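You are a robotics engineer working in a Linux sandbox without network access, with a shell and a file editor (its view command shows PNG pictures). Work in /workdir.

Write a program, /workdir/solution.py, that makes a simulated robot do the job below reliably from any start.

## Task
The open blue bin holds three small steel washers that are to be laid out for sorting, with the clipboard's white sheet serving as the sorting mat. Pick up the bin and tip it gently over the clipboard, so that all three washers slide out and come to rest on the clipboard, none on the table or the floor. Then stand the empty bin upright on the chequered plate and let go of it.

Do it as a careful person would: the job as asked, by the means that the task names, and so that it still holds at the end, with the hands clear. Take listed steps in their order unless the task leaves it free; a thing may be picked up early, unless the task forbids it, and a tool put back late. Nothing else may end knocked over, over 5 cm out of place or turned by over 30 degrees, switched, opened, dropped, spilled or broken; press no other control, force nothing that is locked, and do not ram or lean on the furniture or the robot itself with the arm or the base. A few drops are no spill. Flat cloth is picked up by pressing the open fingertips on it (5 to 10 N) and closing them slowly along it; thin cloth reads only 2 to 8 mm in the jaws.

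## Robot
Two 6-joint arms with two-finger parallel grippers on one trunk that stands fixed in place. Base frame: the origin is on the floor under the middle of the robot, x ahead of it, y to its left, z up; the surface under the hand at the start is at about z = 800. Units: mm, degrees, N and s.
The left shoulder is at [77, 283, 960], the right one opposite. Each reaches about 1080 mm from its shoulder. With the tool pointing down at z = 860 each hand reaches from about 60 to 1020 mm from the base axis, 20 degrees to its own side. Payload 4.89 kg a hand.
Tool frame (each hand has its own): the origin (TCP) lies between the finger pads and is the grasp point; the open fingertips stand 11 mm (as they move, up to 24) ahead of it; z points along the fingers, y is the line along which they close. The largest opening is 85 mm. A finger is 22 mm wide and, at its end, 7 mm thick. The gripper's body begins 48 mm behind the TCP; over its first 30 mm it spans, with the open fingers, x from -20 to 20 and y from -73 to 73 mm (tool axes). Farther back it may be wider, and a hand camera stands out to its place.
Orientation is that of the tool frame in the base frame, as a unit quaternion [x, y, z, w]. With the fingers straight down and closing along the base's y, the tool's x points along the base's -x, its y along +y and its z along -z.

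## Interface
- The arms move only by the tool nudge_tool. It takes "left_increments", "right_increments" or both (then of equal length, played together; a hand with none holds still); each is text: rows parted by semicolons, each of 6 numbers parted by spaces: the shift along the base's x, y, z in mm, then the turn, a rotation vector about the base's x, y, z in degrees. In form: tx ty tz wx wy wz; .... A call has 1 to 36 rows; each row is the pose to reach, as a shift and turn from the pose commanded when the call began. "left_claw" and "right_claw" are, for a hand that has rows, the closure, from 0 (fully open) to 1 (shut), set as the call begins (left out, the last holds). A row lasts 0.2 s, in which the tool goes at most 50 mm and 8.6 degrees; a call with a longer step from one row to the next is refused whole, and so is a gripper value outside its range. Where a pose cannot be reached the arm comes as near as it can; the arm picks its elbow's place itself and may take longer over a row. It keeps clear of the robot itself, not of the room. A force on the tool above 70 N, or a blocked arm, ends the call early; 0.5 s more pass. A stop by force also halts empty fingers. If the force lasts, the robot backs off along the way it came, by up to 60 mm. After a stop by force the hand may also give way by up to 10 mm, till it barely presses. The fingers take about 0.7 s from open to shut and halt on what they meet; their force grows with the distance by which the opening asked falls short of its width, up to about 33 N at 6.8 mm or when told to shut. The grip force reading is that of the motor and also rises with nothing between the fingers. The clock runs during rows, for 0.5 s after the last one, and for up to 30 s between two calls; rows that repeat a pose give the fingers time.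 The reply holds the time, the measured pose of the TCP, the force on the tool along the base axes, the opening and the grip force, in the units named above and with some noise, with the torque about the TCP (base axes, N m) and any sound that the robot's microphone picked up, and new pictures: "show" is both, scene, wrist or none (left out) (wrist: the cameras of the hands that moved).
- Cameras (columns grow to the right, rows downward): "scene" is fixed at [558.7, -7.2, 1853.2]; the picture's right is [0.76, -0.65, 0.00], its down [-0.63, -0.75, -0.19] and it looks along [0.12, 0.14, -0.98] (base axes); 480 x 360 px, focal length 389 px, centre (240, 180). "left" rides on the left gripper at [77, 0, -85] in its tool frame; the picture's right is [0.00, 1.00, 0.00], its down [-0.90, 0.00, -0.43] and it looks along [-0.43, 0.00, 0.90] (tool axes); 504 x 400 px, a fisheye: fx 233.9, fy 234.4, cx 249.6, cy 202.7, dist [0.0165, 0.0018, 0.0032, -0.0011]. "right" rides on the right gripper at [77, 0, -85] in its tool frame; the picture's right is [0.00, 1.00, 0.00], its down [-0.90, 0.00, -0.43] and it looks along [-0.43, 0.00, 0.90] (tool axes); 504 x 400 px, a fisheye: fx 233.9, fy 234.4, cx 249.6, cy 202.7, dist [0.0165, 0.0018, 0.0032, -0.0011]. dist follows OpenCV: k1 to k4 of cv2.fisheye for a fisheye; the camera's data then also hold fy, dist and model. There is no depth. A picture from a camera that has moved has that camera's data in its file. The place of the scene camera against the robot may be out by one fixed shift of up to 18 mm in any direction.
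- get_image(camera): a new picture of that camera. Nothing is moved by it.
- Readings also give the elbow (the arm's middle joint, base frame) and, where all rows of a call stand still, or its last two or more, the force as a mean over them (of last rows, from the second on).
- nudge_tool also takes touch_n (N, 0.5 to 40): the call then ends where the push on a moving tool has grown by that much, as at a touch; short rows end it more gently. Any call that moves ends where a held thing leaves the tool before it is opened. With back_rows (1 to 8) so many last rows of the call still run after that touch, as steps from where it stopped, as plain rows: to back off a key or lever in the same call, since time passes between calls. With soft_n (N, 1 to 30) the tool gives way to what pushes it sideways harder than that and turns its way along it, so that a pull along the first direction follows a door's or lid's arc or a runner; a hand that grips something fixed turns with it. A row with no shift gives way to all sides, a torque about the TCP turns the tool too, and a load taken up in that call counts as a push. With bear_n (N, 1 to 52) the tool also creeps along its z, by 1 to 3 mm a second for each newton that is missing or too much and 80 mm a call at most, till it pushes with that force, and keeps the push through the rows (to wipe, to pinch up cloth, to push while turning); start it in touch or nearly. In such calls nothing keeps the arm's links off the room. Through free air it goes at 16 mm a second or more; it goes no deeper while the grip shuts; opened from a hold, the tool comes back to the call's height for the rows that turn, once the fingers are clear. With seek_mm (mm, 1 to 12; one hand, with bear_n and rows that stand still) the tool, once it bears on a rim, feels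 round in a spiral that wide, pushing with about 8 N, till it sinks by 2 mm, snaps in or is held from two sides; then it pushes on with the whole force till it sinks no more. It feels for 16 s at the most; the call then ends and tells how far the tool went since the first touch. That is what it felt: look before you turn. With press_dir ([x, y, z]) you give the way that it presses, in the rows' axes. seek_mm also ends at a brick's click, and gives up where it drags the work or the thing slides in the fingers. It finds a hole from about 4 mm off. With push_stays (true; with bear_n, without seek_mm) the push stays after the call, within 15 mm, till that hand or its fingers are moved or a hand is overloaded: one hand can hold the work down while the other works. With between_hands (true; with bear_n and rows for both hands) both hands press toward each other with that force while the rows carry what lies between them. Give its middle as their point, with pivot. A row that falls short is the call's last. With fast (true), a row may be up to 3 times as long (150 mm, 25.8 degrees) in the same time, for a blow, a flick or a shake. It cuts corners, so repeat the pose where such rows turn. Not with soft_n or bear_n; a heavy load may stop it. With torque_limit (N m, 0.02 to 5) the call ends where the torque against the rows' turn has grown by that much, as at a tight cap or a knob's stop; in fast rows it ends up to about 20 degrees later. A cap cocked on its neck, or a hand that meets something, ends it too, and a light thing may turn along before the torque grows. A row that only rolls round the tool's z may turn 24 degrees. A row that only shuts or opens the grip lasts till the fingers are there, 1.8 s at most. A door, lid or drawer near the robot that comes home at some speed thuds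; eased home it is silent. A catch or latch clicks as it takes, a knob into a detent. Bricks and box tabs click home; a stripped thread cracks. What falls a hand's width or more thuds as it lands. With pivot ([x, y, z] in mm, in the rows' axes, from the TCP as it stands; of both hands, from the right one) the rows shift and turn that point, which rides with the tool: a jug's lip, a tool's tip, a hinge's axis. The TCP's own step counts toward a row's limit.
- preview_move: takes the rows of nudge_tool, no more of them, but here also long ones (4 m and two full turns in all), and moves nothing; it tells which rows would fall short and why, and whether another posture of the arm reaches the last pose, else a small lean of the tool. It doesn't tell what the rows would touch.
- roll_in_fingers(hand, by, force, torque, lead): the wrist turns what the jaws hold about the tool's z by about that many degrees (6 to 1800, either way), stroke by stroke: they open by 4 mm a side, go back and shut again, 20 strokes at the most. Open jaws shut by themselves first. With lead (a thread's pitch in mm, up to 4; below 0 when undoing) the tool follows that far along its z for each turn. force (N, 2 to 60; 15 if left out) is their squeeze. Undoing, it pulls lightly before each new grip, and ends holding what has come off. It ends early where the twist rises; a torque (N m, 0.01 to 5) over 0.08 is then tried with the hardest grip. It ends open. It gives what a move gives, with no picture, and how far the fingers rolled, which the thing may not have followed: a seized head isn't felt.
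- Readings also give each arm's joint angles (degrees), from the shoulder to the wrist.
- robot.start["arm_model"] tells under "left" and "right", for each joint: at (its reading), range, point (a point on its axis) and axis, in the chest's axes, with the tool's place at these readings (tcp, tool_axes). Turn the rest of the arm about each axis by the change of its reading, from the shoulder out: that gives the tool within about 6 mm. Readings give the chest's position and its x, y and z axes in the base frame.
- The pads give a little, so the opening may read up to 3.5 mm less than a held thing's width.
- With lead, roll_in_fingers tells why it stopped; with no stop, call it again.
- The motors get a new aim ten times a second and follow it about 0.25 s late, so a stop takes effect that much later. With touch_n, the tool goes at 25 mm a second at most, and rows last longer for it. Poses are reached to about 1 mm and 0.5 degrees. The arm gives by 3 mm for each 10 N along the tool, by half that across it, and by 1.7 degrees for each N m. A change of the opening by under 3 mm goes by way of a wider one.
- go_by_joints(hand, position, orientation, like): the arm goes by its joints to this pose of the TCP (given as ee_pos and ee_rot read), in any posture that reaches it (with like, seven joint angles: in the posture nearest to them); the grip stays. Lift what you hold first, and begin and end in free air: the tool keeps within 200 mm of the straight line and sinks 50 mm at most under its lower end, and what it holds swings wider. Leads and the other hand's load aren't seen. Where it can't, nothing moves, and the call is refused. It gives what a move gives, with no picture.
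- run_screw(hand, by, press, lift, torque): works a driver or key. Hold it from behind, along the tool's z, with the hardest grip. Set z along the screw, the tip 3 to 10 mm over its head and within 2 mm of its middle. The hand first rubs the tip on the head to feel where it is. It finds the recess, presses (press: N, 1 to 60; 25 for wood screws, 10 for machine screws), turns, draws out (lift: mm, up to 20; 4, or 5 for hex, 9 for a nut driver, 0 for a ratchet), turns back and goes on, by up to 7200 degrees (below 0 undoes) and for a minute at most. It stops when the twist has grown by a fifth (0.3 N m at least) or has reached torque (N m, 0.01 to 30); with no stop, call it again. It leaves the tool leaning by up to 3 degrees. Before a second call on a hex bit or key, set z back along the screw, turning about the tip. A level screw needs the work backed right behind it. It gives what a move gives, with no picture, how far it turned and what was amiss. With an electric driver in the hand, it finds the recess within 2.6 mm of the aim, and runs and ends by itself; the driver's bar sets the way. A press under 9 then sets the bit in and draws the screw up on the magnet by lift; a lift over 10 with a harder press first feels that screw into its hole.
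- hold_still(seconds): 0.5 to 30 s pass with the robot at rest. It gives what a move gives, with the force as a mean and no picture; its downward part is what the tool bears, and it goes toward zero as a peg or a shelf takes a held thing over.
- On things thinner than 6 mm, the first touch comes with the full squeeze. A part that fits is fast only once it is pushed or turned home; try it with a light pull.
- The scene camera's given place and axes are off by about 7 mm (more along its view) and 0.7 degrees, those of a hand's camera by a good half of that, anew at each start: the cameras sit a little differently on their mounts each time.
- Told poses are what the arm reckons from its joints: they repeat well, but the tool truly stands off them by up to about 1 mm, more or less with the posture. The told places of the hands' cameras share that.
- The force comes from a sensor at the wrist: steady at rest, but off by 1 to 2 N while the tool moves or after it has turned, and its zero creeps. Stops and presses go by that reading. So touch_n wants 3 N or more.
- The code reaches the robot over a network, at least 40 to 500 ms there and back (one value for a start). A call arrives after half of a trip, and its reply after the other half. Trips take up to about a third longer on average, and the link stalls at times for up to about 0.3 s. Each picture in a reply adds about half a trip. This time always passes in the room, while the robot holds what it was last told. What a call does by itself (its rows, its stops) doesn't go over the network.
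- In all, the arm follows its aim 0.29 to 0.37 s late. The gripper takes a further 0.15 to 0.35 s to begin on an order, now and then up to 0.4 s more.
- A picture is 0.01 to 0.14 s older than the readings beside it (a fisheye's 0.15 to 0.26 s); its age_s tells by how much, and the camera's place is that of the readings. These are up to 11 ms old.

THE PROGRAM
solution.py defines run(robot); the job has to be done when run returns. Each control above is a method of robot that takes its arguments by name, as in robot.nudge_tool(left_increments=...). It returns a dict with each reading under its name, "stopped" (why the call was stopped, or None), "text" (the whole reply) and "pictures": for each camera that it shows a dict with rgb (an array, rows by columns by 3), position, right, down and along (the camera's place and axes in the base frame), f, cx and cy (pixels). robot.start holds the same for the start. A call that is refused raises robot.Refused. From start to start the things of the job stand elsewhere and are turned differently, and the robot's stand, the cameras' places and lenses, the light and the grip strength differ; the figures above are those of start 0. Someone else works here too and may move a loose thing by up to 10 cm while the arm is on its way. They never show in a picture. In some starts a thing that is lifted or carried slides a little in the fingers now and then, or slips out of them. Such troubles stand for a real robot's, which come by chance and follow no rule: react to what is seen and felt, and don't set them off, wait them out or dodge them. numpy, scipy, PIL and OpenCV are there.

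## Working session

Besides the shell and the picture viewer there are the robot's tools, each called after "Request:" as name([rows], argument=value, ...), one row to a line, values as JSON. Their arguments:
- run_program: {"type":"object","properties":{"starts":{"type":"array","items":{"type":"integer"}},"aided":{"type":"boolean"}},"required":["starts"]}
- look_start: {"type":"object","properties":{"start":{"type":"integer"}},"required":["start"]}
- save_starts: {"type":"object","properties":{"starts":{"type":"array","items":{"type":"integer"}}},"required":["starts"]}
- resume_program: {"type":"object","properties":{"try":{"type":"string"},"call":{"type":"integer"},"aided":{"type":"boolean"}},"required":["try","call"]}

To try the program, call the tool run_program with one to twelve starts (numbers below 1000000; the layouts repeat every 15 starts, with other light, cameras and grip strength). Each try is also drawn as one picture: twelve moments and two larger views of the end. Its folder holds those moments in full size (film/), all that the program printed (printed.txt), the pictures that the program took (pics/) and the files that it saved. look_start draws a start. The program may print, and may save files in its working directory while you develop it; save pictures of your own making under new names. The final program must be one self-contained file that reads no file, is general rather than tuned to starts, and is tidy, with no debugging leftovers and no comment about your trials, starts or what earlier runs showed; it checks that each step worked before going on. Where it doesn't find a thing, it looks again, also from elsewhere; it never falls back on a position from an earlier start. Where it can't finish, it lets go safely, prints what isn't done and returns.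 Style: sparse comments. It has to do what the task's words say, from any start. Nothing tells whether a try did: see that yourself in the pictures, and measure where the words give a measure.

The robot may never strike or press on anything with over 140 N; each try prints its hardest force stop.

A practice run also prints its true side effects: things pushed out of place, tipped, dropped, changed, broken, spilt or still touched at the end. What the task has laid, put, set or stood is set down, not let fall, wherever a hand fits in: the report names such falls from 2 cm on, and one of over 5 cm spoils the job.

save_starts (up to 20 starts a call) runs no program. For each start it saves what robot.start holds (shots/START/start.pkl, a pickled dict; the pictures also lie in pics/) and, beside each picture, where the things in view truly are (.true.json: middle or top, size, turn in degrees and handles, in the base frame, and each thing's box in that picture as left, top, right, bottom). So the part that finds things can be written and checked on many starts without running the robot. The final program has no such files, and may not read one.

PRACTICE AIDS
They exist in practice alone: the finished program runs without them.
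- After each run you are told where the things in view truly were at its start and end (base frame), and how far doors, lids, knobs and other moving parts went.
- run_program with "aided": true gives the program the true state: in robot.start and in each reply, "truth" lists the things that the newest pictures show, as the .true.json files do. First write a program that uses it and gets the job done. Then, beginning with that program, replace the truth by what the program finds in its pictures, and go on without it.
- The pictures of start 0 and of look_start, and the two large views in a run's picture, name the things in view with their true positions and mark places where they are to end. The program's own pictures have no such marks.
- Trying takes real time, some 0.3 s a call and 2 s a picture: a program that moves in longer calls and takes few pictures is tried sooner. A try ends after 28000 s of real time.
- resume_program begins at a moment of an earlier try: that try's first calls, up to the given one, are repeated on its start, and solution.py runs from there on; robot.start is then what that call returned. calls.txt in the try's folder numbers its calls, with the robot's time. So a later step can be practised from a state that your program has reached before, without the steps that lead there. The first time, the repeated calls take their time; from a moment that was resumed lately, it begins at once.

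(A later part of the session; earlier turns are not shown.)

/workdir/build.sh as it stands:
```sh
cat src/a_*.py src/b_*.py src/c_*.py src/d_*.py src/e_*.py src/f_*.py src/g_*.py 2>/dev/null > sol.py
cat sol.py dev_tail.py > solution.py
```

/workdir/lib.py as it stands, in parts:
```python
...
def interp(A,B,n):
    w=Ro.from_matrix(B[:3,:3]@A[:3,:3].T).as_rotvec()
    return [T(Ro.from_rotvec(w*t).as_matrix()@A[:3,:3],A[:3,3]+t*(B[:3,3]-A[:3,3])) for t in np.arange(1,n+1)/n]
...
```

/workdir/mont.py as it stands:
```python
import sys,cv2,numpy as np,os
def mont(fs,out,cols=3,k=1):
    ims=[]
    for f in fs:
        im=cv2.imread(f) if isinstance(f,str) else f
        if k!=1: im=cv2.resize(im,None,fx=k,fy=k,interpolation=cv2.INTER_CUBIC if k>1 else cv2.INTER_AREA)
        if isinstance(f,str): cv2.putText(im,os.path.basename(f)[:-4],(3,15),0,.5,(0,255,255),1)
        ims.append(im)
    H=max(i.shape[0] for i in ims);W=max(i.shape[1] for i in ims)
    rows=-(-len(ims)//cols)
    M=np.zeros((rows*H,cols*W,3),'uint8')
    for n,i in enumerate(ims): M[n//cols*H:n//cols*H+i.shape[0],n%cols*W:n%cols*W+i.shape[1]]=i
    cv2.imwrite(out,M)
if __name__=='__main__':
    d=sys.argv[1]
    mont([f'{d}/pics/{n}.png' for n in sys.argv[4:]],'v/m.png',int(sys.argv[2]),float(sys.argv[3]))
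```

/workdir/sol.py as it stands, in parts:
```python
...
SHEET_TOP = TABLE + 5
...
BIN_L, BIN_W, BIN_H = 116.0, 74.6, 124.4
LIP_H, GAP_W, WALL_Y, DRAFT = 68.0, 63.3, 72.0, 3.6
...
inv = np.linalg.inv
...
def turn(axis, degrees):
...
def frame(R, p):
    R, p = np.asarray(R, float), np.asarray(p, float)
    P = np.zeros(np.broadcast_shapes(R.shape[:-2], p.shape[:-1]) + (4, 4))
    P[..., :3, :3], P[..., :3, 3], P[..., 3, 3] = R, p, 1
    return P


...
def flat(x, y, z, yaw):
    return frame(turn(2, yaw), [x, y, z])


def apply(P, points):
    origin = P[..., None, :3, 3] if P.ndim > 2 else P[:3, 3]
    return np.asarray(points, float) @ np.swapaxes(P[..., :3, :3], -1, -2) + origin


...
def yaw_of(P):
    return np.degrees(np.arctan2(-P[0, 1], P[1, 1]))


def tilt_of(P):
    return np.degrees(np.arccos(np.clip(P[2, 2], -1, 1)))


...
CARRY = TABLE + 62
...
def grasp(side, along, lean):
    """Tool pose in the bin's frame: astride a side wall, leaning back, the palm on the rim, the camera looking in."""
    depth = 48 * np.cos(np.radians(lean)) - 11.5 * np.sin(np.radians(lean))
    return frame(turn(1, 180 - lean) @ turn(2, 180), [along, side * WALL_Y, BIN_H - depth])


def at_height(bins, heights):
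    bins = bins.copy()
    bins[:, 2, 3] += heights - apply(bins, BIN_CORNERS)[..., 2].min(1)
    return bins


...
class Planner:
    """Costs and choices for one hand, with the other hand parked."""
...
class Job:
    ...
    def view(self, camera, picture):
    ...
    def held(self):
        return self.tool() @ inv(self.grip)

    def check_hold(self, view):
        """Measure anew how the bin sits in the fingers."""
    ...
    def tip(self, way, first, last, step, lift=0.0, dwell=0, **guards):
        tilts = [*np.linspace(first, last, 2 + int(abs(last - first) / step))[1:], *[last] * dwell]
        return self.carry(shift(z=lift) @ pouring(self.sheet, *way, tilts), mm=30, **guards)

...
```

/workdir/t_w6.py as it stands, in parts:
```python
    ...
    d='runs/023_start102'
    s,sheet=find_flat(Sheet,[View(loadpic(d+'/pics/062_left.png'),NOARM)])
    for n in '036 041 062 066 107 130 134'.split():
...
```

Request:
run_program(starts=[112,113,114,115,116,117,118,119,120,121,122,123])

```text
start 112: the program ran to its end; ended at 90 s after 52 calls; force stops 0; side effects: none; picture: runs/025_start112/film.png
truly, at the start (base frame, mm): parts bin middle [745.0, -190.0, 862.0], turned 90.0 degrees; clipboard middle [555.0, 94.0, 809.0], turned -19.0 degrees; washer middle [760.0, -210.0, 805.0], turned -90.0 degrees; washer middle [745.0, -170.0, 805.0], turned -90.0 degrees; washer middle [725.0, -200.0, 805.0], turned -90.0 degrees; chequered calibration plate middle [879.0, 312.0, 810.0], turned 77.0 degrees
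truly, at the end (base frame, mm): parts bin middle [876.0, 311.0, 882.0], turned 167.0 degrees; clipboard middle [555.0, 94.0, 809.0], turned -19.0 degrees; washer middle [574.0, 60.0, 806.0], turned -30.0 degrees; washer middle [527.0, 72.0, 806.0], turned 0.0 degrees; washer middle [552.0, 69.0, 806.0], turned 43.0 degrees; chequered calibration plate middle [879.0, 312.0, 810.0], turned 77.0 degrees

start 113: the program ran to its end; ended at 81 s after 49 calls; force stops 0; side effects: none; picture: runs/025_start113/film.png
truly, at the start (base frame, mm): parts bin middle [730.0, -231.0, 862.0], turned 90.0 degrees; clipboard middle [604.0, 112.0, 809.0], turned 17.0 degrees; washer middle [745.0, -251.0, 805.0], turned -90.0 degrees; washer middle [730.0, -211.0, 805.0], turned -90.0 degrees; washer middle [710.0, -241.0, 805.0], turned -90.0 degrees; chequered calibration plate middle [1028.0, 34.0, 810.0], turned -98.0 degrees
truly, at the end (base frame, mm): parts bin middle [1026.0, 35.0, 882.0], turned 113.0 degrees; clipboard middle [604.0, 112.0, 809.0], turned 17.0 degrees; washer middle [655.0, 76.0, 806.0], turned -3.0 degrees; washer middle [606.0, 90.0, 806.0], turned -31.0 degrees; washer middle [628.0, 80.0, 806.0], turned -9.0 degrees; chequered calibration plate middle [1028.0, 34.0, 810.0], turned -98.0 degrees; camera swivel middle [530.0, -731.0, 1404.0], turned to -0.0 degrees (shut -75.0, open 30.0)
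truly, parts that move: camera swivel turns from -75 (shut) to 30 (open) degrees: -0 at the start, -0 to -0 on the way, -0 at the end

start 114: the program ran to its end; ended at 207 s after 135 calls; force stops 0; side effects: none; picture: runs/025_start114/film.png
truly, at the start (base frame, mm): parts bin middle [784.0, -140.0, 862.0], turned 90.0 degrees; clipboard middle [621.0, 199.0, 809.0], turned -89.0 degrees; washer middle [799.0, -160.0, 805.0], turned -90.0 degrees; washer middle [784.0, -120.0, 805.0], turned -90.0 degrees; washer middle [764.0, -150.0, 805.0], turned -90.0 degrees; chequered calibration plate middle [1041.0, 247.0, 810.0], turned -80.0 degrees
truly, at the end (base frame, mm): parts bin middle [1041.0, 258.0, 882.0], turned 22.0 degrees; clipboard middle [621.0, 199.0, 809.0], turned -89.0 degrees; washer middle [605.0, 253.0, 806.0], turned 113.0 degrees; washer middle [608.0, 180.0, 808.0], turned 87.0 degrees; washer middle [600.0, 187.0, 806.0], turned 157.0 degrees; chequered calibration plate middle [1041.0, 247.0, 810.0], turned -81.0 degrees; camera swivel middle [530.0, -731.0, 1404.0], turned to -0.0 degrees (shut -75.0, open 30.0)
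truly, parts that move: camera swivel turns from -75 (shut) to 30 (open) degrees: -0 at the start, -0 to -0 on the way, -0 at the end

start 115: the program ran to its end; ended at 101 s after 54 calls; force stops 0; side effects: none; picture: runs/025_start115/film.png
truly, at the start (base frame, mm): parts bin middle [680.0, -179.0, 862.0], turned 90.0 degrees; clipboard middle [555.0, 73.0, 809.0], turned -162.0 degrees; washer middle [695.0, -199.0, 805.0], turned -90.0 degrees; washer middle [680.0, -159.0, 805.0], turned -90.0 degrees; washer middle [660.0, -189.0, 805.0], turned -90.0 degrees; chequered calibration plate middle [876.0, 178.0, 810.0], turned 126.0 degrees; upper clamp knob middle [539.0, -646.0, 1109.0], turned to 0.0 degrees (shut 0.0, open 180.0)
truly, at the end (base frame, mm): parts bin middle [877.0, 179.0, 882.0], turned 36.0 degrees; clipboard middle [555.0, 73.0, 809.0], turned -162.0 degrees; washer middle [558.0, 102.0, 806.0], turned 1.0 degrees; washer middle [493.0, 94.0, 806.0], turned 33.0 degrees; washer middle [529.0, 110.0, 806.0], turned 92.0 degrees; chequered calibration plate middle [876.0, 178.0, 810.0], turned 126.0 degrees; camera swivel middle [480.0, -681.0, 1404.0], turned to -0.0 degrees (shut -75.0, open 30.0); upper clamp knob middle [539.0, -646.0, 1109.0], turned to 0.0 degrees (shut 0.0, open 180.0); depth camera middle [499.0, -670.0, 1475.0], turned to 20.0 degrees (shut 0.0, open 35.0)
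truly, parts that move: upper clamp knob turns from 0 (shut) to 180 (open) degrees: 0 at the start, 0 to 0 on the way, 0 at the end; camera swivel turns from -75 (shut) to 30 (open) degrees: -0 at the start, -0 to -0 on the way, -0 at the end; depth camera turns from 0 (shut) to 35 (open) degrees: 20 at the start, 20 to 20 on the way, 20 at the end

start 116: the program ran to its end; ended at 280 s after 176 calls; force stops 0; side effects: none; picture: runs/025_start116/film.png
truly, at the start (base frame, mm): parts bin middle [780.0, -9.0, 862.0], turned 90.0 degrees; clipboard middle [693.0, 473.0, 809.0], turned 41.0 degrees; washer middle [795.0, -29.0, 805.0], turned -90.0 degrees; washer middle [780.0, 11.0, 805.0], turned -90.0 degrees; washer middle [760.0, -19.0, 805.0], turned -90.0 degrees; chequered calibration plate middle [1073.0, 341.0, 810.0], turned 88.0 degrees
truly, at the end (base frame, mm): parts bin middle [1065.0, 341.0, 882.0], turned 148.0 degrees; clipboard middle [693.0, 473.0, 809.0], turned 41.0 degrees; washer middle [747.0, 491.0, 811.0], turned 15.0 degrees; chequered calibration plate middle [1073.0, 341.0, 810.0], turned 88.0 degrees; camera swivel middle [580.0, -681.0, 1404.0], turned to -0.0 degrees (shut -75.0, open 30.0); depth camera middle [599.0, -670.0, 1475.0], turned to 20.0 degrees (shut 0.0, open 35.0); upper clamp knob middle [639.0, -646.0, 1109.0], turned to 0.0 degrees (shut 0.0, open 180.0)
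truly, parts that move: camera swivel turns from -75 (shut) to 30 (open) degrees: -0 at the start, -0 to -0 on the way, -0 at the end; depth camera turns from 0 (shut) to 35 (open) degrees: 20 at the start, 20 to 20 on the way, 20 at the end; upper clamp knob turns from 0 (shut) to 180 (open) degrees: 0 at the start, 0 to 0 on the way, 0 at the end
Not done: only 2 of the 3 washers were seen on the clipboard.

start 117: the program ran to its end; ended at 88 s after 53 calls; force stops 0; side effects: none; picture: runs/025_start117/film.png
truly, at the start (base frame, mm): parts bin middle [670.0, 187.0, 862.0], turned -90.0 degrees; clipboard middle [659.0, -232.0, 809.0], turned -115.0 degrees; washer middle [655.0, 207.0, 805.0], turned 90.0 degrees; washer middle [670.0, 167.0, 805.0], turned 90.0 degrees; washer middle [690.0, 197.0, 805.0], turned 90.0 degrees; chequered calibration plate middle [349.0, 22.0, 810.0], turned -89.0 degrees; yellow cylinder middle [330.0, -453.0, 896.0], turned 90.0 degrees
truly, at the end (base frame, mm): parts bin middle [348.0, 17.0, 882.0], turned -177.0 degrees; clipboard middle [659.0, -232.0, 809.0], turned -115.0 degrees; washer middle [664.0, -246.0, 806.0], turned -63.0 degrees; washer middle [629.0, -209.0, 806.0], turned -59.0 degrees; washer middle [648.0, -228.0, 806.0], turned 4.0 degrees; chequered calibration plate middle [349.0, 22.0, 810.0], turned -89.0 degrees; yellow cylinder middle [330.0, -453.0, 896.0], turned 90.0 degrees

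start 118: the program ran to its end; ended at 80 s after 49 calls; force stops 0; side effects: none; picture: runs/025_start118/film.png
truly, at the start (base frame, mm): parts bin middle [687.0, -190.0, 862.0], turned 90.0 degrees; clipboard middle [587.0, 100.0, 809.0], turned 0.0 degrees; washer middle [702.0, -210.0, 805.0], turned -90.0 degrees; washer middle [687.0, -170.0, 805.0], turned -90.0 degrees; washer middle [667.0, -200.0, 805.0], turned -90.0 degrees; chequered calibration plate middle [896.0, 155.0, 810.0], turned 19.0 degrees
truly, at the end (base frame, mm): parts bin middle [893.0, 155.0, 882.0], turned 107.0 degrees; clipboard middle [587.0, 100.0, 809.0], turned 0.0 degrees; washer middle [597.0, 91.0, 806.0], turned -5.0 degrees; washer middle [550.0, 100.0, 806.0], turned 4.0 degrees; washer middle [573.0, 93.0, 806.0], turned 57.0 degrees; chequered calibration plate middle [896.0, 155.0, 810.0], turned 19.0 degrees

start 119: the program ran to its end; ended at 82 s after 49 calls; force stops 0; side effects: none; picture: runs/025_start119/film.png
truly, at the start (base frame, mm): parts bin middle [730.0, -53.0, 862.0], turned 90.0 degrees; clipboard middle [601.0, 203.0, 809.0], turned -14.0 degrees; washer middle [745.0, -73.0, 805.0], turned -90.0 degrees; washer middle [730.0, -33.0, 805.0], turned -90.0 degrees; washer middle [710.0, -63.0, 805.0], turned -90.0 degrees; chequered calibration plate middle [927.0, 401.0, 810.0], turned -178.0 degrees
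truly, at the end (base frame, mm): parts bin middle [924.0, 407.0, 882.0], turned 120.0 degrees; clipboard middle [601.0, 203.0, 809.0], turned -14.0 degrees; washer middle [607.0, 210.0, 806.0], turned 20.0 degrees; washer middle [565.0, 188.0, 806.0], turned 37.0 degrees; washer middle [550.0, 173.0, 808.0], turned 40.0 degrees; chequered calibration plate middle [927.0, 401.0, 810.0], turned -178.0 degrees; camera swivel middle [530.0, -681.0, 1404.0], turned to -0.0 degrees (shut -75.0, open 30.0); depth camera middle [549.0, -670.0, 1475.0], turned to 20.0 degrees (shut 0.0, open 35.0); upper clamp knob middle [589.0, -645.0, 1109.0], turned to 0.0 degrees (shut 0.0, open 180.0)
truly, parts that move: camera swivel turns from -75 (shut) to 30 (open) degrees: -0 at the start, -0 to -0 on the way, -0 at the end; depth camera turns from 0 (shut) to 35 (open) degrees: 20 at the start, 20 to 20 on the way, 20 at the end; upper clamp knob turns from 0 (shut) to 180 (open) degrees: 0 at the start, 0 to 0 on the way, 0 at the end

start 120: the program ran to its end; ended at 74 s after 49 calls; force stops 0; side effects: none; picture: runs/025_start120/film.png
truly, at the start (base frame, mm): parts bin middle [730.0, -119.0, 862.0], turned 90.0 degrees; clipboard middle [579.0, 144.0, 809.0], turned 5.0 degrees; washer middle [745.0, -139.0, 805.0], turned -90.0 degrees; washer middle [730.0, -99.0, 805.0], turned -90.0 degrees; washer middle [710.0, -129.0, 805.0], turned -90.0 degrees; chequered calibration plate middle [960.0, 193.0, 810.0], turned 49.0 degrees
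truly, at the end (base frame, mm): parts bin middle [961.0, 186.0, 882.0], turned 139.0 degrees; clipboard middle [579.0, 144.0, 809.0], turned 5.0 degrees; washer middle [611.0, 115.0, 806.0], turned 15.0 degrees; washer middle [560.0, 119.0, 806.0], turned 19.0 degrees; washer middle [587.0, 113.0, 806.0], turned 76.0 degrees; chequered calibration plate middle [960.0, 193.0, 810.0], turned 49.0 degrees

start 121: the program ran to its end; ended at 105 s after 56 calls; force stops 0; side effects: none; picture: runs/025_start121/film.png
truly, at the start (base frame, mm): parts bin middle [730.0, -271.0, 862.0], turned 90.0 degrees; clipboard middle [581.0, 13.0, 809.0], turned 0.0 degrees; washer middle [745.0, -291.0, 805.0], turned -90.0 degrees; washer middle [730.0, -251.0, 805.0], turned -90.0 degrees; washer middle [710.0, -281.0, 805.0], turned -90.0 degrees; chequered calibration plate middle [914.0, 101.0, 810.0], turned -26.0 degrees
truly, at the end (base frame, mm): parts bin middle [909.0, 103.0, 882.0], turned 65.0 degrees; clipboard middle [581.0, 13.0, 809.0], turned 0.0 degrees; washer middle [597.0, -25.0, 806.0], turned -10.0 degrees; washer middle [534.0, -5.0, 806.0], turned 120.0 degrees; washer middle [576.0, -16.0, 806.0], turned 61.0 degrees; chequered calibration plate middle [914.0, 101.0, 810.0], turned -26.0 degrees; camera swivel middle [530.0, -681.0, 1404.0], turned to -0.0 degrees (shut -75.0, open 30.0); depth camera middle [549.0, -670.0, 1475.0], turned to 20.0 degrees (shut 0.0, open 35.0); upper clamp knob middle [589.0, -646.0, 1109.0], turned to 0.0 degrees (shut 0.0, open 180.0)
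truly, parts that move: camera swivel turns from -75 (shut) to 30 (open) degrees: -0 at the start, -0 to -0 on the way, -0 at the end; depth camera turns from 0 (shut) to 35 (open) degrees: 20 at the start, 20 to 20 on the way, 20 at the end; upper clamp knob turns from 0 (shut) to 180 (open) degrees: 0 at the start, 0 to 0 on the way, 0 at the end

start 122: the program ran to its end; ended at 101 s after 51 calls; force stops 0; side effects: none; picture: runs/025_start122/film.png
truly, at the start (base frame, mm): parts bin middle [780.0, -39.0, 862.0], turned 90.0 degrees; clipboard middle [626.0, 208.0, 809.0], turned -3.0 degrees; washer middle [795.0, -59.0, 805.0], turned -90.0 degrees; washer middle [780.0, -19.0, 805.0], turned -90.0 degrees; washer middle [760.0, -49.0, 805.0], turned -90.0 degrees; chequered calibration plate middle [1116.0, 286.0, 810.0], turned 80.0 degrees
truly, at the end (base frame, mm): parts bin middle [1123.0, 288.0, 882.0], turned 109.0 degrees; clipboard middle [626.0, 208.0, 809.0], turned -3.0 degrees; washer middle [648.0, 185.0, 806.0], turned -16.0 degrees; washer middle [597.0, 183.0, 806.0], turned 28.0 degrees; washer middle [625.0, 186.0, 806.0], turned 44.0 degrees; chequered calibration plate middle [1116.0, 286.0, 810.0], turned 80.0 degrees; camera swivel middle [580.0, -681.0, 1404.0], turned to -0.0 degrees (shut -75.0, open 30.0); depth camera middle [599.0, -670.0, 1475.0], turned to 20.0 degrees (shut 0.0, open 35.0); upper clamp knob middle [639.0, -645.0, 1109.0], turned to 0.0 degrees (shut 0.0, open 180.0)
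truly, parts that move: camera swivel turns from -75 (shut) to 30 (open) degrees: -0 at the start, -0 to -0 on the way, -0 at the end; depth camera turns from 0 (shut) to 35 (open) degrees: 20 at the start, 20 to 20 on the way, 20 at the end; upper clamp knob turns from 0 (shut) to 180 (open) degrees: 0 at the start, 0 to 0 on the way, 0 at the end

start 123: the program ran to its end; ended at 121 s after 68 calls; force stops 0; side effects: none; picture: runs/025_start123/film.png
truly, at the start (base frame, mm): parts bin middle [680.0, -375.0, 862.0], turned 90.0 degrees; clipboard middle [570.0, -35.0, 809.0], turned 6.0 degrees; washer middle [695.0, -395.0, 805.0], turned -90.0 degrees; washer middle [680.0, -355.0, 805.0], turned -90.0 degrees; washer middle [660.0, -385.0, 805.0], turned -90.0 degrees; chequered calibration plate middle [856.0, 47.0, 810.0], turned -19.0 degrees
truly, at the end (base frame, mm): parts bin middle [858.0, 48.0, 882.0], turned 161.0 degrees; clipboard middle [570.0, -35.0, 809.0], turned 6.0 degrees; washer middle [608.0, -67.0, 806.0], turned 6.0 degrees; washer middle [554.0, -34.0, 806.0], turned -128.0 degrees; washer middle [578.0, -59.0, 806.0], turned -10.0 degrees; chequered calibration plate middle [856.0, 47.0, 810.0], turned -19.0 degrees
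```

View /workdir/runs/025_start116/film.png

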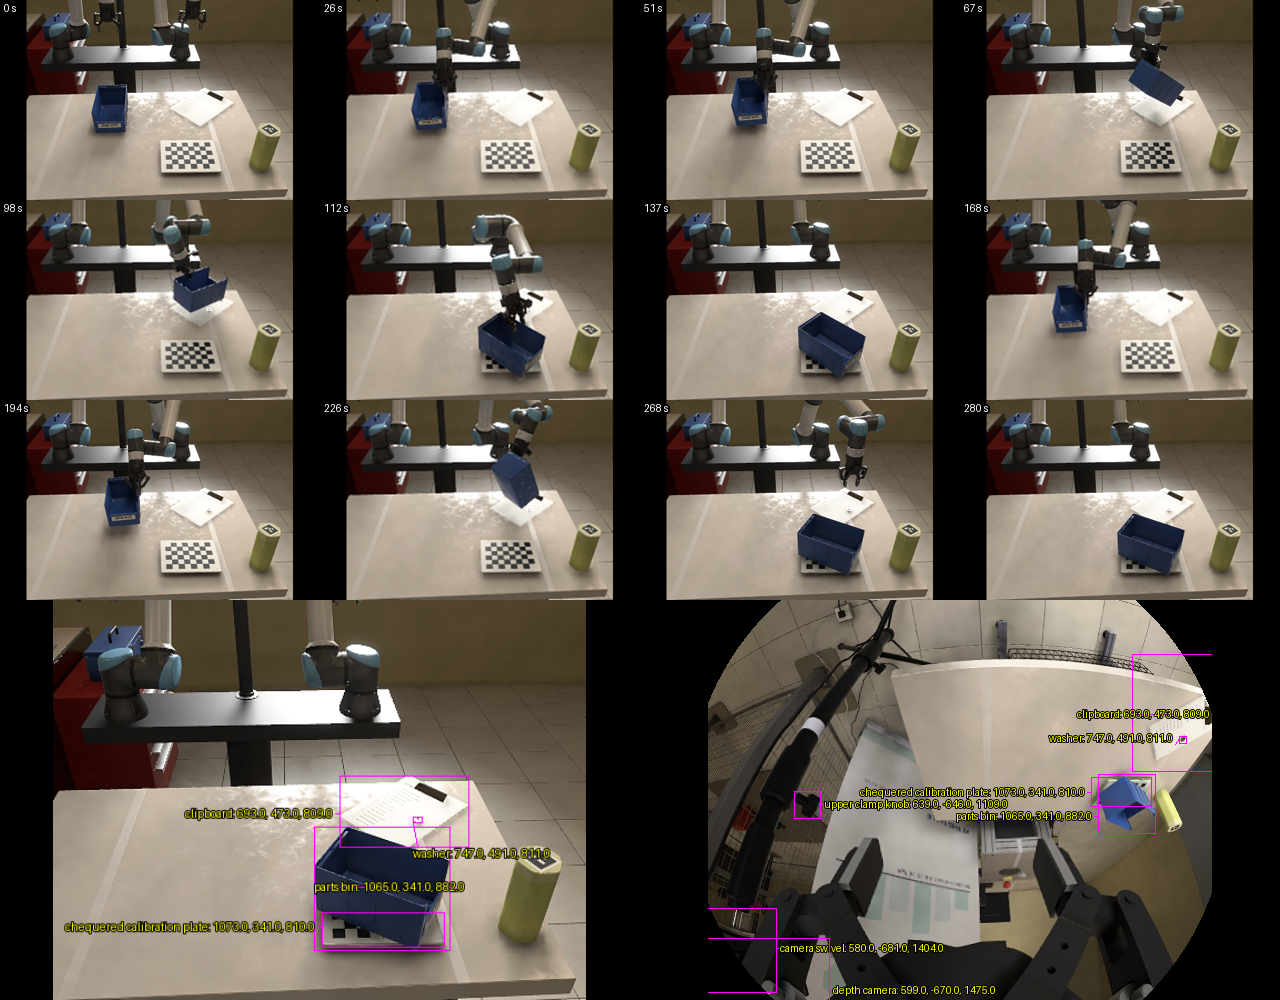

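```bash
cd /workdir && ls runs/025_start116/pics/*left.png | xargs -n1 basename | sed 's/_left.png//' | tr '\n' ' '; echo; grep -v get_image runs/025_start116/calls.txt | awk '{printf "%s:%s ",$1,$2}'; echo;  ls runs/025_start114/pics/*left.png | xargs -n1 basename | sed 's/_left.png//' | tr '\n' ' '
```

```text
000 006 009 011 015 023 026 029 031 035 040 042 046 050 054 058 060 063 065 069 072 076 082 086 090 094 098 101 105 107 109 113 116 118 124 127 129 132 135 137 140 143 145 148 152 156 159 162 164 167 170 173 176 181 185 189 193 197 
1:7.3 2:14.0 3:15.2 5:20.5 7:23.4 9:25.7 13:27.8 14:31.0 15:33.4 16:35.5 20:40.4 22:45.7 24:48.5 26:50.7 30:53.3 31:56.1 33:59.0 35:61.8 39:66.7 43:71.4 47:79.7 49:83.3 51:91.4 53:94.8 55:98.2 59:102.0 61:104.9 65:109.4 66:111.9 67:113.9 69:120.8 73:125.0 77:130.3 81:135.7 88:146.4 90:150.9 92:153.8 94:156.0 98:160.3 100:163.4 102:168.3 103:170.7 104:172.7 108:177.8 113:183.0 115:188.6 117:191.6 119:193.9 123:198.4 125:201.2 127:204.1 131:208.9 135:213.8 139:222.1 141:226.0 143:234.6 145:238.2 147:241.6 151:245.5 153:248.4 157:253.3 158:255.5 159:257.4 161:263.7 165:268.0 169:273.4 173:278.6 
000 006 010 012 015 018 021 024 028 032 036 038 041 043 047 050 053 060 065 069 071 074 079 085 088 091 093 096 099 101 104 107 111 115 118 121 123 126 129 133 135 139 144 148 152 
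```

```bash
cd /workdir && python3 mont.py runs/025_start116 4 0.8 035_left 046_left 050_left 054_left 058_left 060_left 065_left 086_left; cp v/m.png v/m116.png; python3 t_w4.py runs/025_start116 086_left 090_left 094_left 060_left; cp v/m.png v/m116b.png;  python3 mont.py runs/025_start114 4 0.8 012_left 028_left 032_left 036_left 038_left 041_left 043_left 065_left; cp v/m.png v/m114.png
```

```text
0.3536617159843445 [706. 468.] 41.0
086_left [((145, 215), 0.62), ((226, 79), 0.31), ((56, 79), 0.3), ((103, 79), 0.29), ((72, 79), 0.28)]
090_left [((147, 211), 0.7), ((135, 225), 0.44), ((225, 81), 0.28), ((186, 133), 0.27), ((103, 80), 0.27)]
094_left [((140, 220), 0.6), ((72, 78), 0.31), ((226, 79), 0.3), ((179, 79), 0.29), ((102, 79), 0.29)]
060_left [((144, 209), 0.6), ((177, 74), 0.27), ((184, 127), 0.26), ((223, 74), 0.26), ((208, 73), 0.24)]
```

View /workdir/v/m116.png

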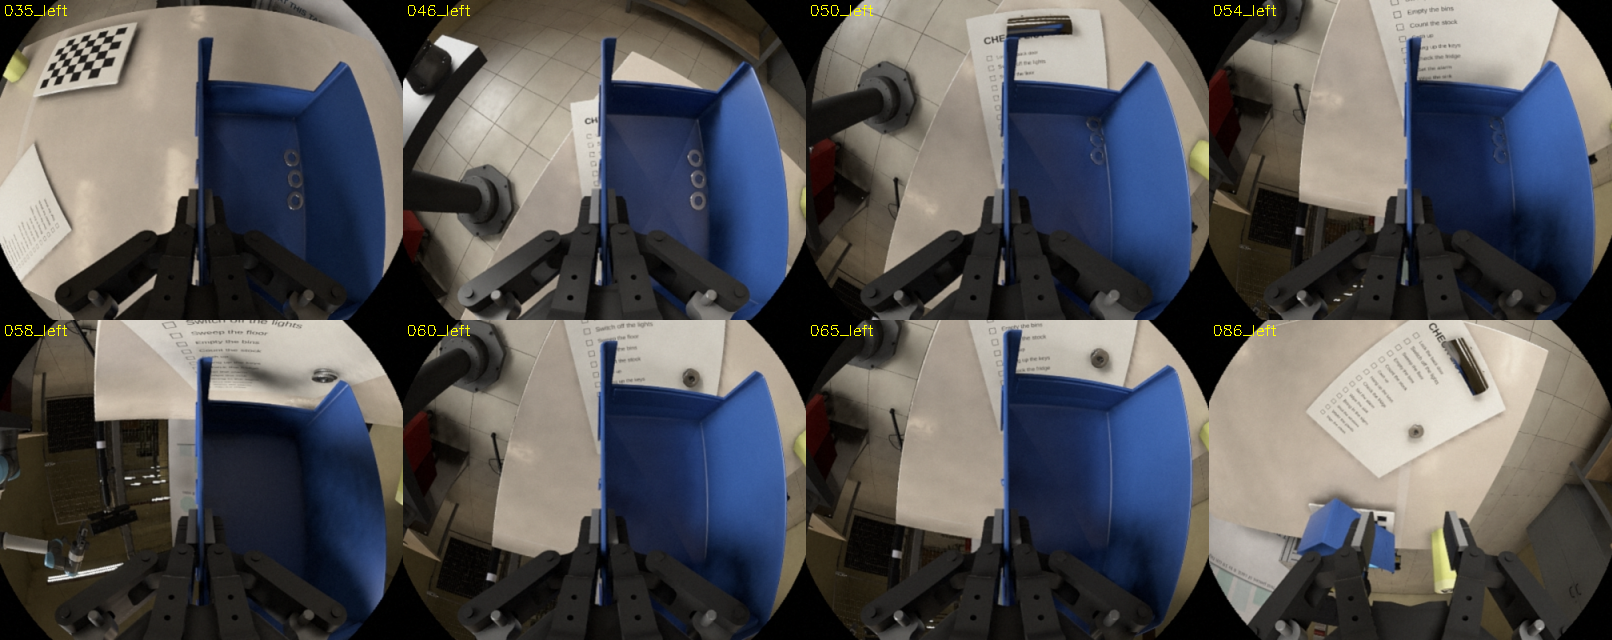

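View /workdir/v/m116b.png

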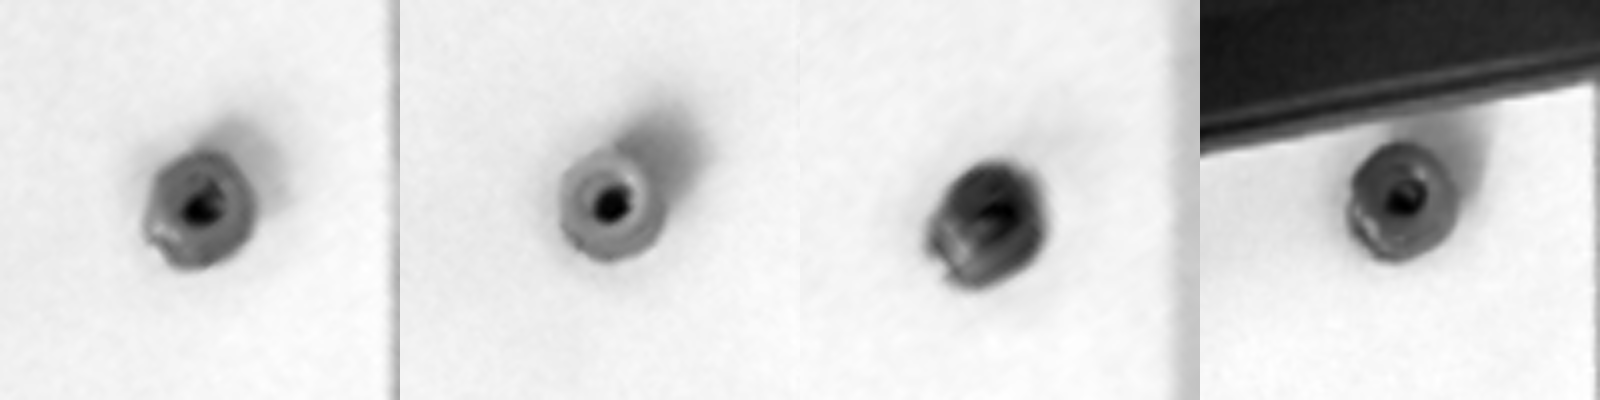

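View /workdir/v/m114.png

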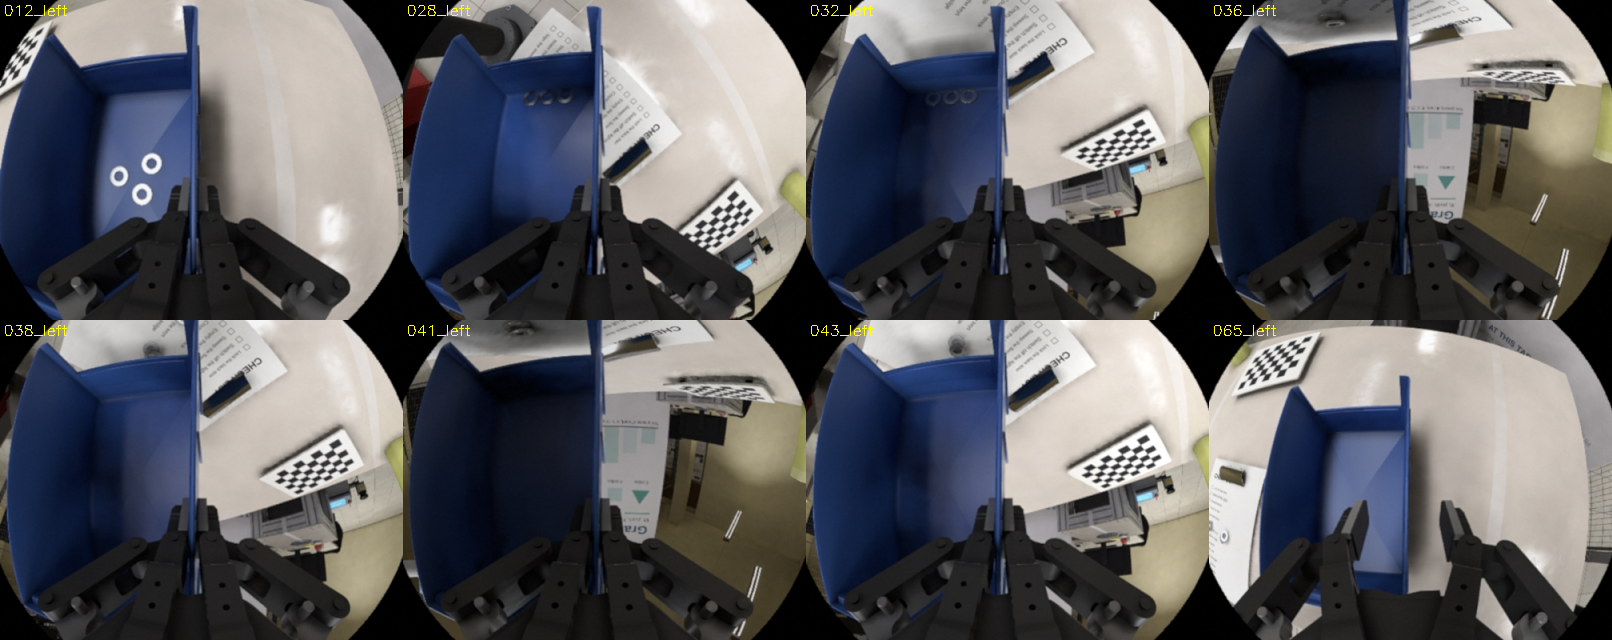

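```bash
cd /workdir && python3 mont.py runs/025_start116 4 0.8 011_left 015_left 023_left 026_left 029_left 031_left 040_left 042_left; cp v/m.png v/m116.png; cat hook.py; sed -n 1,80p dev_hooks.py; cat runs/025_start116/calls.txt | sed -n 28,48p | tr '\n' ';'
```

```text
import sys,os
from cam import truth
H=eval(sys.argv[1])
os.system('sh build.sh')
d={tuple(truth(k%15)['bin']['centre'][:2]):v for k,v in H.items()}
assert len(d)==len(H)
open('solution.py','a').write('\nHOOKS = %r\n'%d+open('dev_hooks.py').read())
print(list(H))

_H = {"name": None, "arg": None, "used": 0}
_do = Job.do
def _hook_do(self):
    b = [t for t in self.state["truth"] if "parts bin" in t["name"]][0]["centre"]
    key = min(HOOKS, key=lambda k: np.hypot(k[0] - b[0], k[1] - b[1]))
    _H["name"], _H["arg"] = HOOKS[key]
    _out("HOOK", HOOKS[key])
    _do(self)
Job.do = _hook_do
def _is(name):
    if _H["name"] == name and not _H["used"]:
        _H["used"] = 1
        return True
def _nudge(P, a):
    return flat(P[0, 3] + a[0], P[1, 3] + a[1], P[2, 3], yaw_of(P) + a[2])
_claw = Job.set_claw
def _hook_claw(self, c):
    if c == 1.0 and _is("shallow"):
        self.follow([shift(z=_H["arg"]) @ self.tool()], mm=5)
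        _claw(self, c)
        return
    _claw(self, c)
Job.set_claw = _hook_claw
_pick = Job.pick_up
def _hook_pick(self):
    if _is("bin"): self.bin = _nudge(self.bin, _H["arg"])
    _pick(self)
Job.pick_up = _hook_pick
_inspect = Job.inspect
def _hook_inspect(self, name):
    r = _inspect(self, name)
    if _is(name): setattr(self, name, _nudge(getattr(self, name), _H["arg"]))
    return r
Job.inspect = _hook_inspect
def _drop(self):
    _out("DROP NOW")
    self.follow([self.tool()] * 3, claw=0.8)
    self.follow([self.tool()] * 3, claw=1.0)
    _out("GAP", self.gap())
    self.carry([self.held()])
_tip = Job.tip
def _hook_tip(self, way, first, last, step, **k):
    if _H["name"] == "droptilt" and first < _H["arg"] <= last and _is("droptilt"):
        _tip(self, way, first, _H["arg"], step, **k); _drop(self)
    return _tip(self, way, first, last, step, **k)
Job.tip = _hook_tip
_transport = Job.transport
def _hook_transport(self, bins):
    if _H["name"] == "dropcarry" and len(bins) > 6 and self.poured == _H["arg"][0] and _is("dropcarry"):
        k = int(len(bins) * _H["arg"][1])
        self.carry(bins[:k]); _drop(self)
        self.carry(bins[k:k + 2]); self.check_hold(self.look(self.planner.hand))
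        return False
    return _transport(self, bins)
Job.transport = _hook_transport
_find_flat = find_flat
def find_flat(kind, views, centre=(750, 0), radius=650):
    r = _find_flat(kind, views, centre, radius)
    if _H["name"] == "blind" and radius == 650 and kind is Plate and _H["used"] < _H["arg"]:
        _H["used"] += 1
        _out("BLIND", r[0])
        return 0, r[1]
    return r
_count = count_washers
def count_washers(view, sheet):
    n = _count(view, sheet)
    if _H["name"] == "count" and _H["used"] < 2:
        _H["used"] += 1
        _out("COUNT really", n)
        return 2
    return n
_steep = Job.steepest
def _hook_steep(self, way, first, wanted):
    r = _steep(self, way, first, wanted)
    if _H["name"] == "leftover" and wanted > 114 and _H["used"] < 2:
        _H["used"] += 1
        self.tips = 1
        return _H["arg"]
    return r
28 51.3 s get_image;29 51.6 s get_image;30 53.3 s nudge_tool;31 56.1 s nudge_tool;32 56.3 s get_image;33 59.0 s nudge_tool;34 59.2 s get_image;35 61.8 s nudge_tool;36 62.2 s get_image;37 62.5 s get_image;38 62.9 s get_image;39 66.7 s nudge_tool;40 66.9 s get_image;41 67.3 s get_image;42 67.6 s get_image;43 71.4 s nudge_tool;44 71.6 s get_image;45 72.0 s get_image;46 72.3 s get_image;47 79.7 s nudge_tool;48 79.9 s get_image;
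```

View /workdir/v/m116.png

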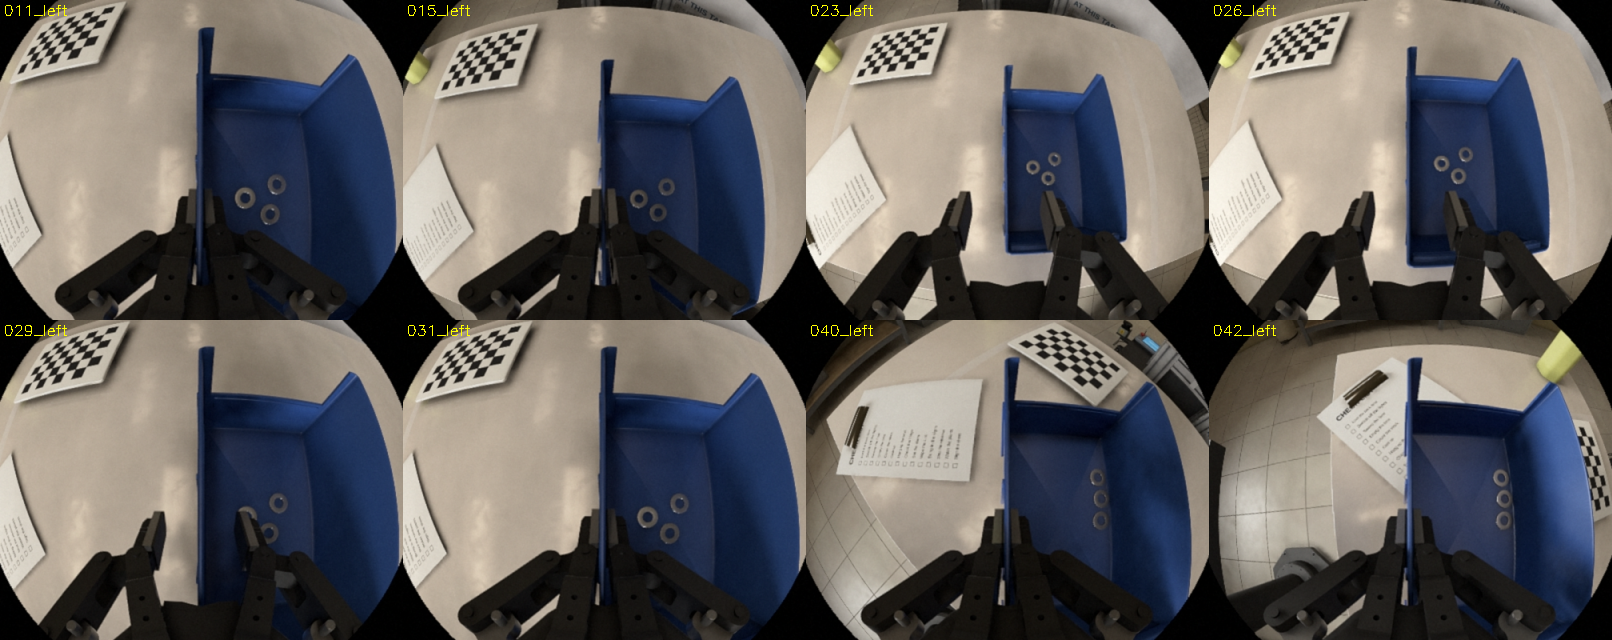

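```bash
cd /workdir && cat > exp_roll.py <<'E'

ROLL = %s
def pouring(sheet, yaw, lag, tilts):
    tilts = np.atleast_1d(tilts).astype(float)
    R = turn(2, yaw) @ turn(0, ROLL * np.interp(tilts, (0, 12, 40, 60), (0, 1, 1, 0))) @ turn(1, tilts)
    lip = apply(sheet, [0, -15, 0]) - 30 * turn(2, yaw)[:, 0]
    anchor = np.column_stack([np.interp(tilts, (30, 90), (0, BIN_L)), 0 * tilts, LIP_H + 0 * tilts])
    origin = lip - np.einsum("nij,nj->ni", R, anchor) + np.outer(np.interp(tilts, (0, 80), (1, 0)), lag)
    heights = np.interp(tilts, (0, 25, 70, 88, 99), (CARRY - SHEET_TOP, 41, 41, 22, 10))
    return at_height(frame(R, origin), SHEET_TOP + heights)
def trace(*a): pass
def run(robot):
    job = Job(robot)
    job.sheet = flat(693, 473, SHEET_TOP, 41)
    job.planner = Planner("left", None, [job.sheet])
    job.grip = job.first_grip = grasp(1, -15, 38)
    def look():
        r = robot.get_image(camera="left")
        job.check_hold(job.view("left", r["pictures"]["left"]))
        H = job.held()
        print("tilt %%.0f" %% tilt_of(H), job.grip[:3, 3].round(), [apply(inv(H), t["centre"]).round().tolist() for t in r["truth"] if t["name"] == "washer"])
    look()
    H = job.held(); yaw = yaw_of(H)
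    way = yaw, (H[:3, 3] - pouring(job.sheet, yaw, np.zeros(3), 0)[0][:3, 3]) * [1, 1, 0]
    print(way)
    for a, b, step in %s:
        job.tip(way, a, b, step, touch_n=8); look()
E
cat sol.py > solution.py; python3 - <<'E'
open('solution.py','a').write(open('exp_roll.py').read()%(0,[(0,40,4),(40,76,4),(76,88,2),(88,94,2),(94,100,2),(100,106,2),(106,112,2),(112,119,2),(119,64,5)]))
E
```

```text
(no output)
```

Request:
resume_program(try="025_start116", call=38, aided=true)

```text
start 116: the program ran to its end; ended at 91 s after 19 calls; force stops 0; side effects: parts bin blue tipped; parts bin blue is still touched; picture: runs/026_start116/film.png
truly, at the start (base frame, mm): parts bin middle [780.0, -9.0, 862.0], turned 90.0 degrees; clipboard middle [693.0, 473.0, 809.0], turned 41.0 degrees; washer middle [795.0, -29.0, 805.0], turned -90.0 degrees; washer middle [780.0, 11.0, 805.0], turned -90.0 degrees; washer middle [760.0, -19.0, 805.0], turned -90.0 degrees; chequered calibration plate middle [1073.0, 341.0, 810.0], turned 88.0 degrees
truly, at the end (base frame, mm): parts bin middle [729.0, 414.0, 968.0], turned -150.0 degrees; clipboard middle [693.0, 473.0, 809.0], turned 41.0 degrees; washer middle [744.0, 494.0, 806.0], turned -43.0 degrees; washer middle [669.0, 462.0, 806.0], turned -78.0 degrees; washer middle [746.0, 488.0, 809.0], turned 158.0 degrees; chequered calibration plate middle [1073.0, 341.0, 810.0], turned 88.0 degrees; camera swivel middle [580.0, -681.0, 1404.0], turned to -0.0 degrees (shut -75.0, open 30.0); depth camera middle [599.0, -670.0, 1475.0], turned to 20.0 degrees (shut 0.0, open 35.0); upper clamp knob middle [639.0, -646.0, 1109.0], turned to 0.0 degrees (shut 0.0, open 180.0)
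truly, parts that move: camera swivel turns from -75 (shut) to 30 (open) degrees: -0 at the start, -0 to -0 on the way, -0 at the end; depth camera turns from 0 (shut) to 35 (open) degrees: 20 at the start, 20 to 20 on the way, 20 at the end; upper clamp knob turns from 0 (shut) to 180 (open) degrees: 0 at the start, 0 to 0 on the way, 0 at the end
tilt 1 [-18.  73. 111.] [[53.0, -51.0, 10.0], [25.0, -53.0, 11.0], [-4.0, -50.0, 11.0]]
(np.float64(121.01779200121722), array([ 0.60253187, -1.44876073, -0.        ]))
tilt 40 [-18.  73. 112.] [[101.0, -50.0, 11.0], [78.0, -49.0, 11.0], [54.0, -51.0, 11.0]]
tilt 76 [-18.  73. 112.] [[101.0, -50.0, 11.0], [78.0, -49.0, 11.0], [55.0, -54.0, 10.0]]
tilt 88 [-18.  73. 112.] [[101.0, -28.0, 12.0], [99.0, 58.0, 15.0], [112.0, -49.0, 28.0]]
tilt 94 [-18.  73. 113.] [[101.0, -48.0, 12.0], [100.0, 33.0, 14.0], [112.0, -49.0, 28.0]]
tilt 100 [-19.  73. 113.] [[110.0, -52.0, 24.0], [111.0, 33.0, 29.0], [112.0, -49.0, 29.0]]
tilt 106 [-19.  72. 113.] [[109.0, -52.0, 24.0], [111.0, 33.0, 30.0], [112.0, -49.0, 29.0]]
tilt 113 [-19.  73. 112.] [[130.0, -53.0, 114.0], [126.0, 29.0, 124.0], [113.0, -50.0, 48.0]]
tilt 120 [-18.  73. 109.] [[131.0, -52.0, 117.0], [126.0, 29.0, 127.0], [132.0, -50.0, 110.0]]
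tilt 54 [-17.  74. 111.] [[169.0, -55.0, 22.0], [176.0, 26.0, 29.0], [163.0, -53.0, 18.0]]
```

```bash
cd /workdir && cat sol.py > solution.py; python3 - <<'E'
open('solution.py','a').write(open('exp_roll.py').read()%(-10,[(0,40,4),(40,76,4),(76,119,2),(119,64,5)]))
E
```

```text
(no output)
```

Request:
resume_program(try="025_start116", call=38, aided=true)

```text
start 116: the program ran to its end; ended at 83 s after 9 calls; force stops 0; side effects: parts bin blue tipped; parts bin blue is still touched; picture: runs/027_start116/film.png
truly, at the start (base frame, mm): parts bin middle [780.0, -9.0, 862.0], turned 90.0 degrees; clipboard middle [693.0, 473.0, 809.0], turned 41.0 degrees; washer middle [795.0, -29.0, 805.0], turned -90.0 degrees; washer middle [780.0, 11.0, 805.0], turned -90.0 degrees; washer middle [760.0, -19.0, 805.0], turned -90.0 degrees; chequered calibration plate middle [1073.0, 341.0, 810.0], turned 88.0 degrees
truly, at the end (base frame, mm): parts bin middle [732.0, 410.0, 974.0], turned -149.0 degrees; clipboard middle [693.0, 473.0, 809.0], turned 41.0 degrees; washer middle [658.0, 436.0, 806.0], turned 48.0 degrees; washer middle [679.0, 446.0, 806.0], turned -104.0 degrees; washer middle [706.0, 464.0, 806.0], turned -44.0 degrees; chequered calibration plate middle [1073.0, 341.0, 810.0], turned 88.0 degrees; camera swivel middle [580.0, -681.0, 1404.0], turned to -0.0 degrees (shut -75.0, open 30.0); depth camera middle [599.0, -670.0, 1475.0], turned to 20.0 degrees (shut 0.0, open 35.0); upper clamp knob middle [639.0, -646.0, 1109.0], turned to 0.0 degrees (shut 0.0, open 180.0)
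truly, parts that move: camera swivel turns from -75 (shut) to 30 (open) degrees: -0 at the start, -0 to -0 on the way, -0 at the end; depth camera turns from 0 (shut) to 35 (open) degrees: 20 at the start, 20 to 20 on the way, 20 at the end; upper clamp knob turns from 0 (shut) to 180 (open) degrees: 0 at the start, 0 to 0 on the way, 0 at the end
tilt 1 [-17.  73. 111.] [[53.0, -51.0, 10.0], [24.0, -54.0, 10.0], [-4.0, -50.0, 11.0]]
(np.float64(121.05225204106996), array([ 0.65736163, -1.44140265, -0.        ]))
tilt 41 [-17.  73. 110.] [[100.0, 59.0, 12.0], [100.0, 35.0, 12.0], [101.0, 12.0, 11.0]]
tilt 76 [-18.  73. 111.] [[100.0, 60.0, 12.0], [101.0, 36.0, 12.0], [101.0, 12.0, 12.0]]
tilt 119 [-17.  73. 110.] [[134.0, 52.0, 112.0], [136.0, 29.0, 110.0], [135.0, -3.0, 111.0]]
tilt 64 [-17.  73. 110.] [[179.0, 51.0, 48.0], [178.0, 28.0, 46.0], [178.0, -5.0, 47.0]]
```

```bash
cd /workdir && cat sol.py > solution.py; python3 - <<'E'
open('solution.py','a').write(open('exp_roll.py').read()%(-5,[(0,40,4),(40,76,4),(76,119,2),(119,64,5)]))
E
```

```text
(no output)
```

Request:
resume_program(try="025_start116", call=38, aided=true)

```text
start 116: the program ran to its end; ended at 83 s after 9 calls; force stops 0; side effects: parts bin blue tipped; parts bin blue is still touched; picture: runs/028_start116/film.png
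truly, at the start (base frame, mm): parts bin middle [780.0, -9.0, 862.0], turned 90.0 degrees; clipboard middle [693.0, 473.0, 809.0], turned 41.0 degrees; washer middle [795.0, -29.0, 805.0], turned -90.0 degrees; washer middle [780.0, 11.0, 805.0], turned -90.0 degrees; washer middle [760.0, -19.0, 805.0], turned -90.0 degrees; chequered calibration plate middle [1073.0, 341.0, 810.0], turned 88.0 degrees
truly, at the end (base frame, mm): parts bin middle [731.0, 412.0, 976.0], turned -150.0 degrees; clipboard middle [693.0, 473.0, 809.0], turned 41.0 degrees; washer middle [738.0, 492.0, 809.0], turned 48.0 degrees; washer middle [739.0, 488.0, 806.0], turned -12.0 degrees; washer middle [683.0, 459.0, 806.0], turned -157.0 degrees; chequered calibration plate middle [1073.0, 341.0, 810.0], turned 88.0 degrees; camera swivel middle [580.0, -681.0, 1404.0], turned to -0.0 degrees (shut -75.0, open 30.0); depth camera middle [599.0, -670.0, 1475.0], turned to 20.0 degrees (shut 0.0, open 35.0); upper clamp knob middle [639.0, -646.0, 1109.0], turned to 0.0 degrees (shut 0.0, open 180.0)
truly, parts that move: camera swivel turns from -75 (shut) to 30 (open) degrees: -0 at the start, -0 to -0 on the way, -0 at the end; depth camera turns from 0 (shut) to 35 (open) degrees: 20 at the start, 20 to 20 on the way, 20 at the end; upper clamp knob turns from 0 (shut) to 180 (open) degrees: 0 at the start, 0 to 0 on the way, 0 at the end
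tilt 1 [-17.  73. 111.] [[53.0, -51.0, 10.0], [24.0, -54.0, 10.0], [-4.0, -50.0, 11.0]]
(np.float64(121.05225204106996), array([ 0.65736163, -1.44140265, -0.        ]))
tilt 40 [-19.  73. 111.] [[101.0, -40.0, 11.0], [78.0, -38.0, 11.0], [101.0, 22.0, 12.0]]
tilt 76 [-18.  73. 112.] [[102.0, -40.0, 11.0], [79.0, -39.0, 11.0], [100.0, 22.0, 13.0]]
tilt 113 [-17.  74. 112.] [[128.0, -46.0, 102.0], [132.0, -45.0, 100.0], [131.0, 18.0, 104.0]]
tilt 64 [-16.  74. 111.] [[181.0, -46.0, 54.0], [182.0, -44.0, 49.0], [183.0, 18.0, 52.0]]
```

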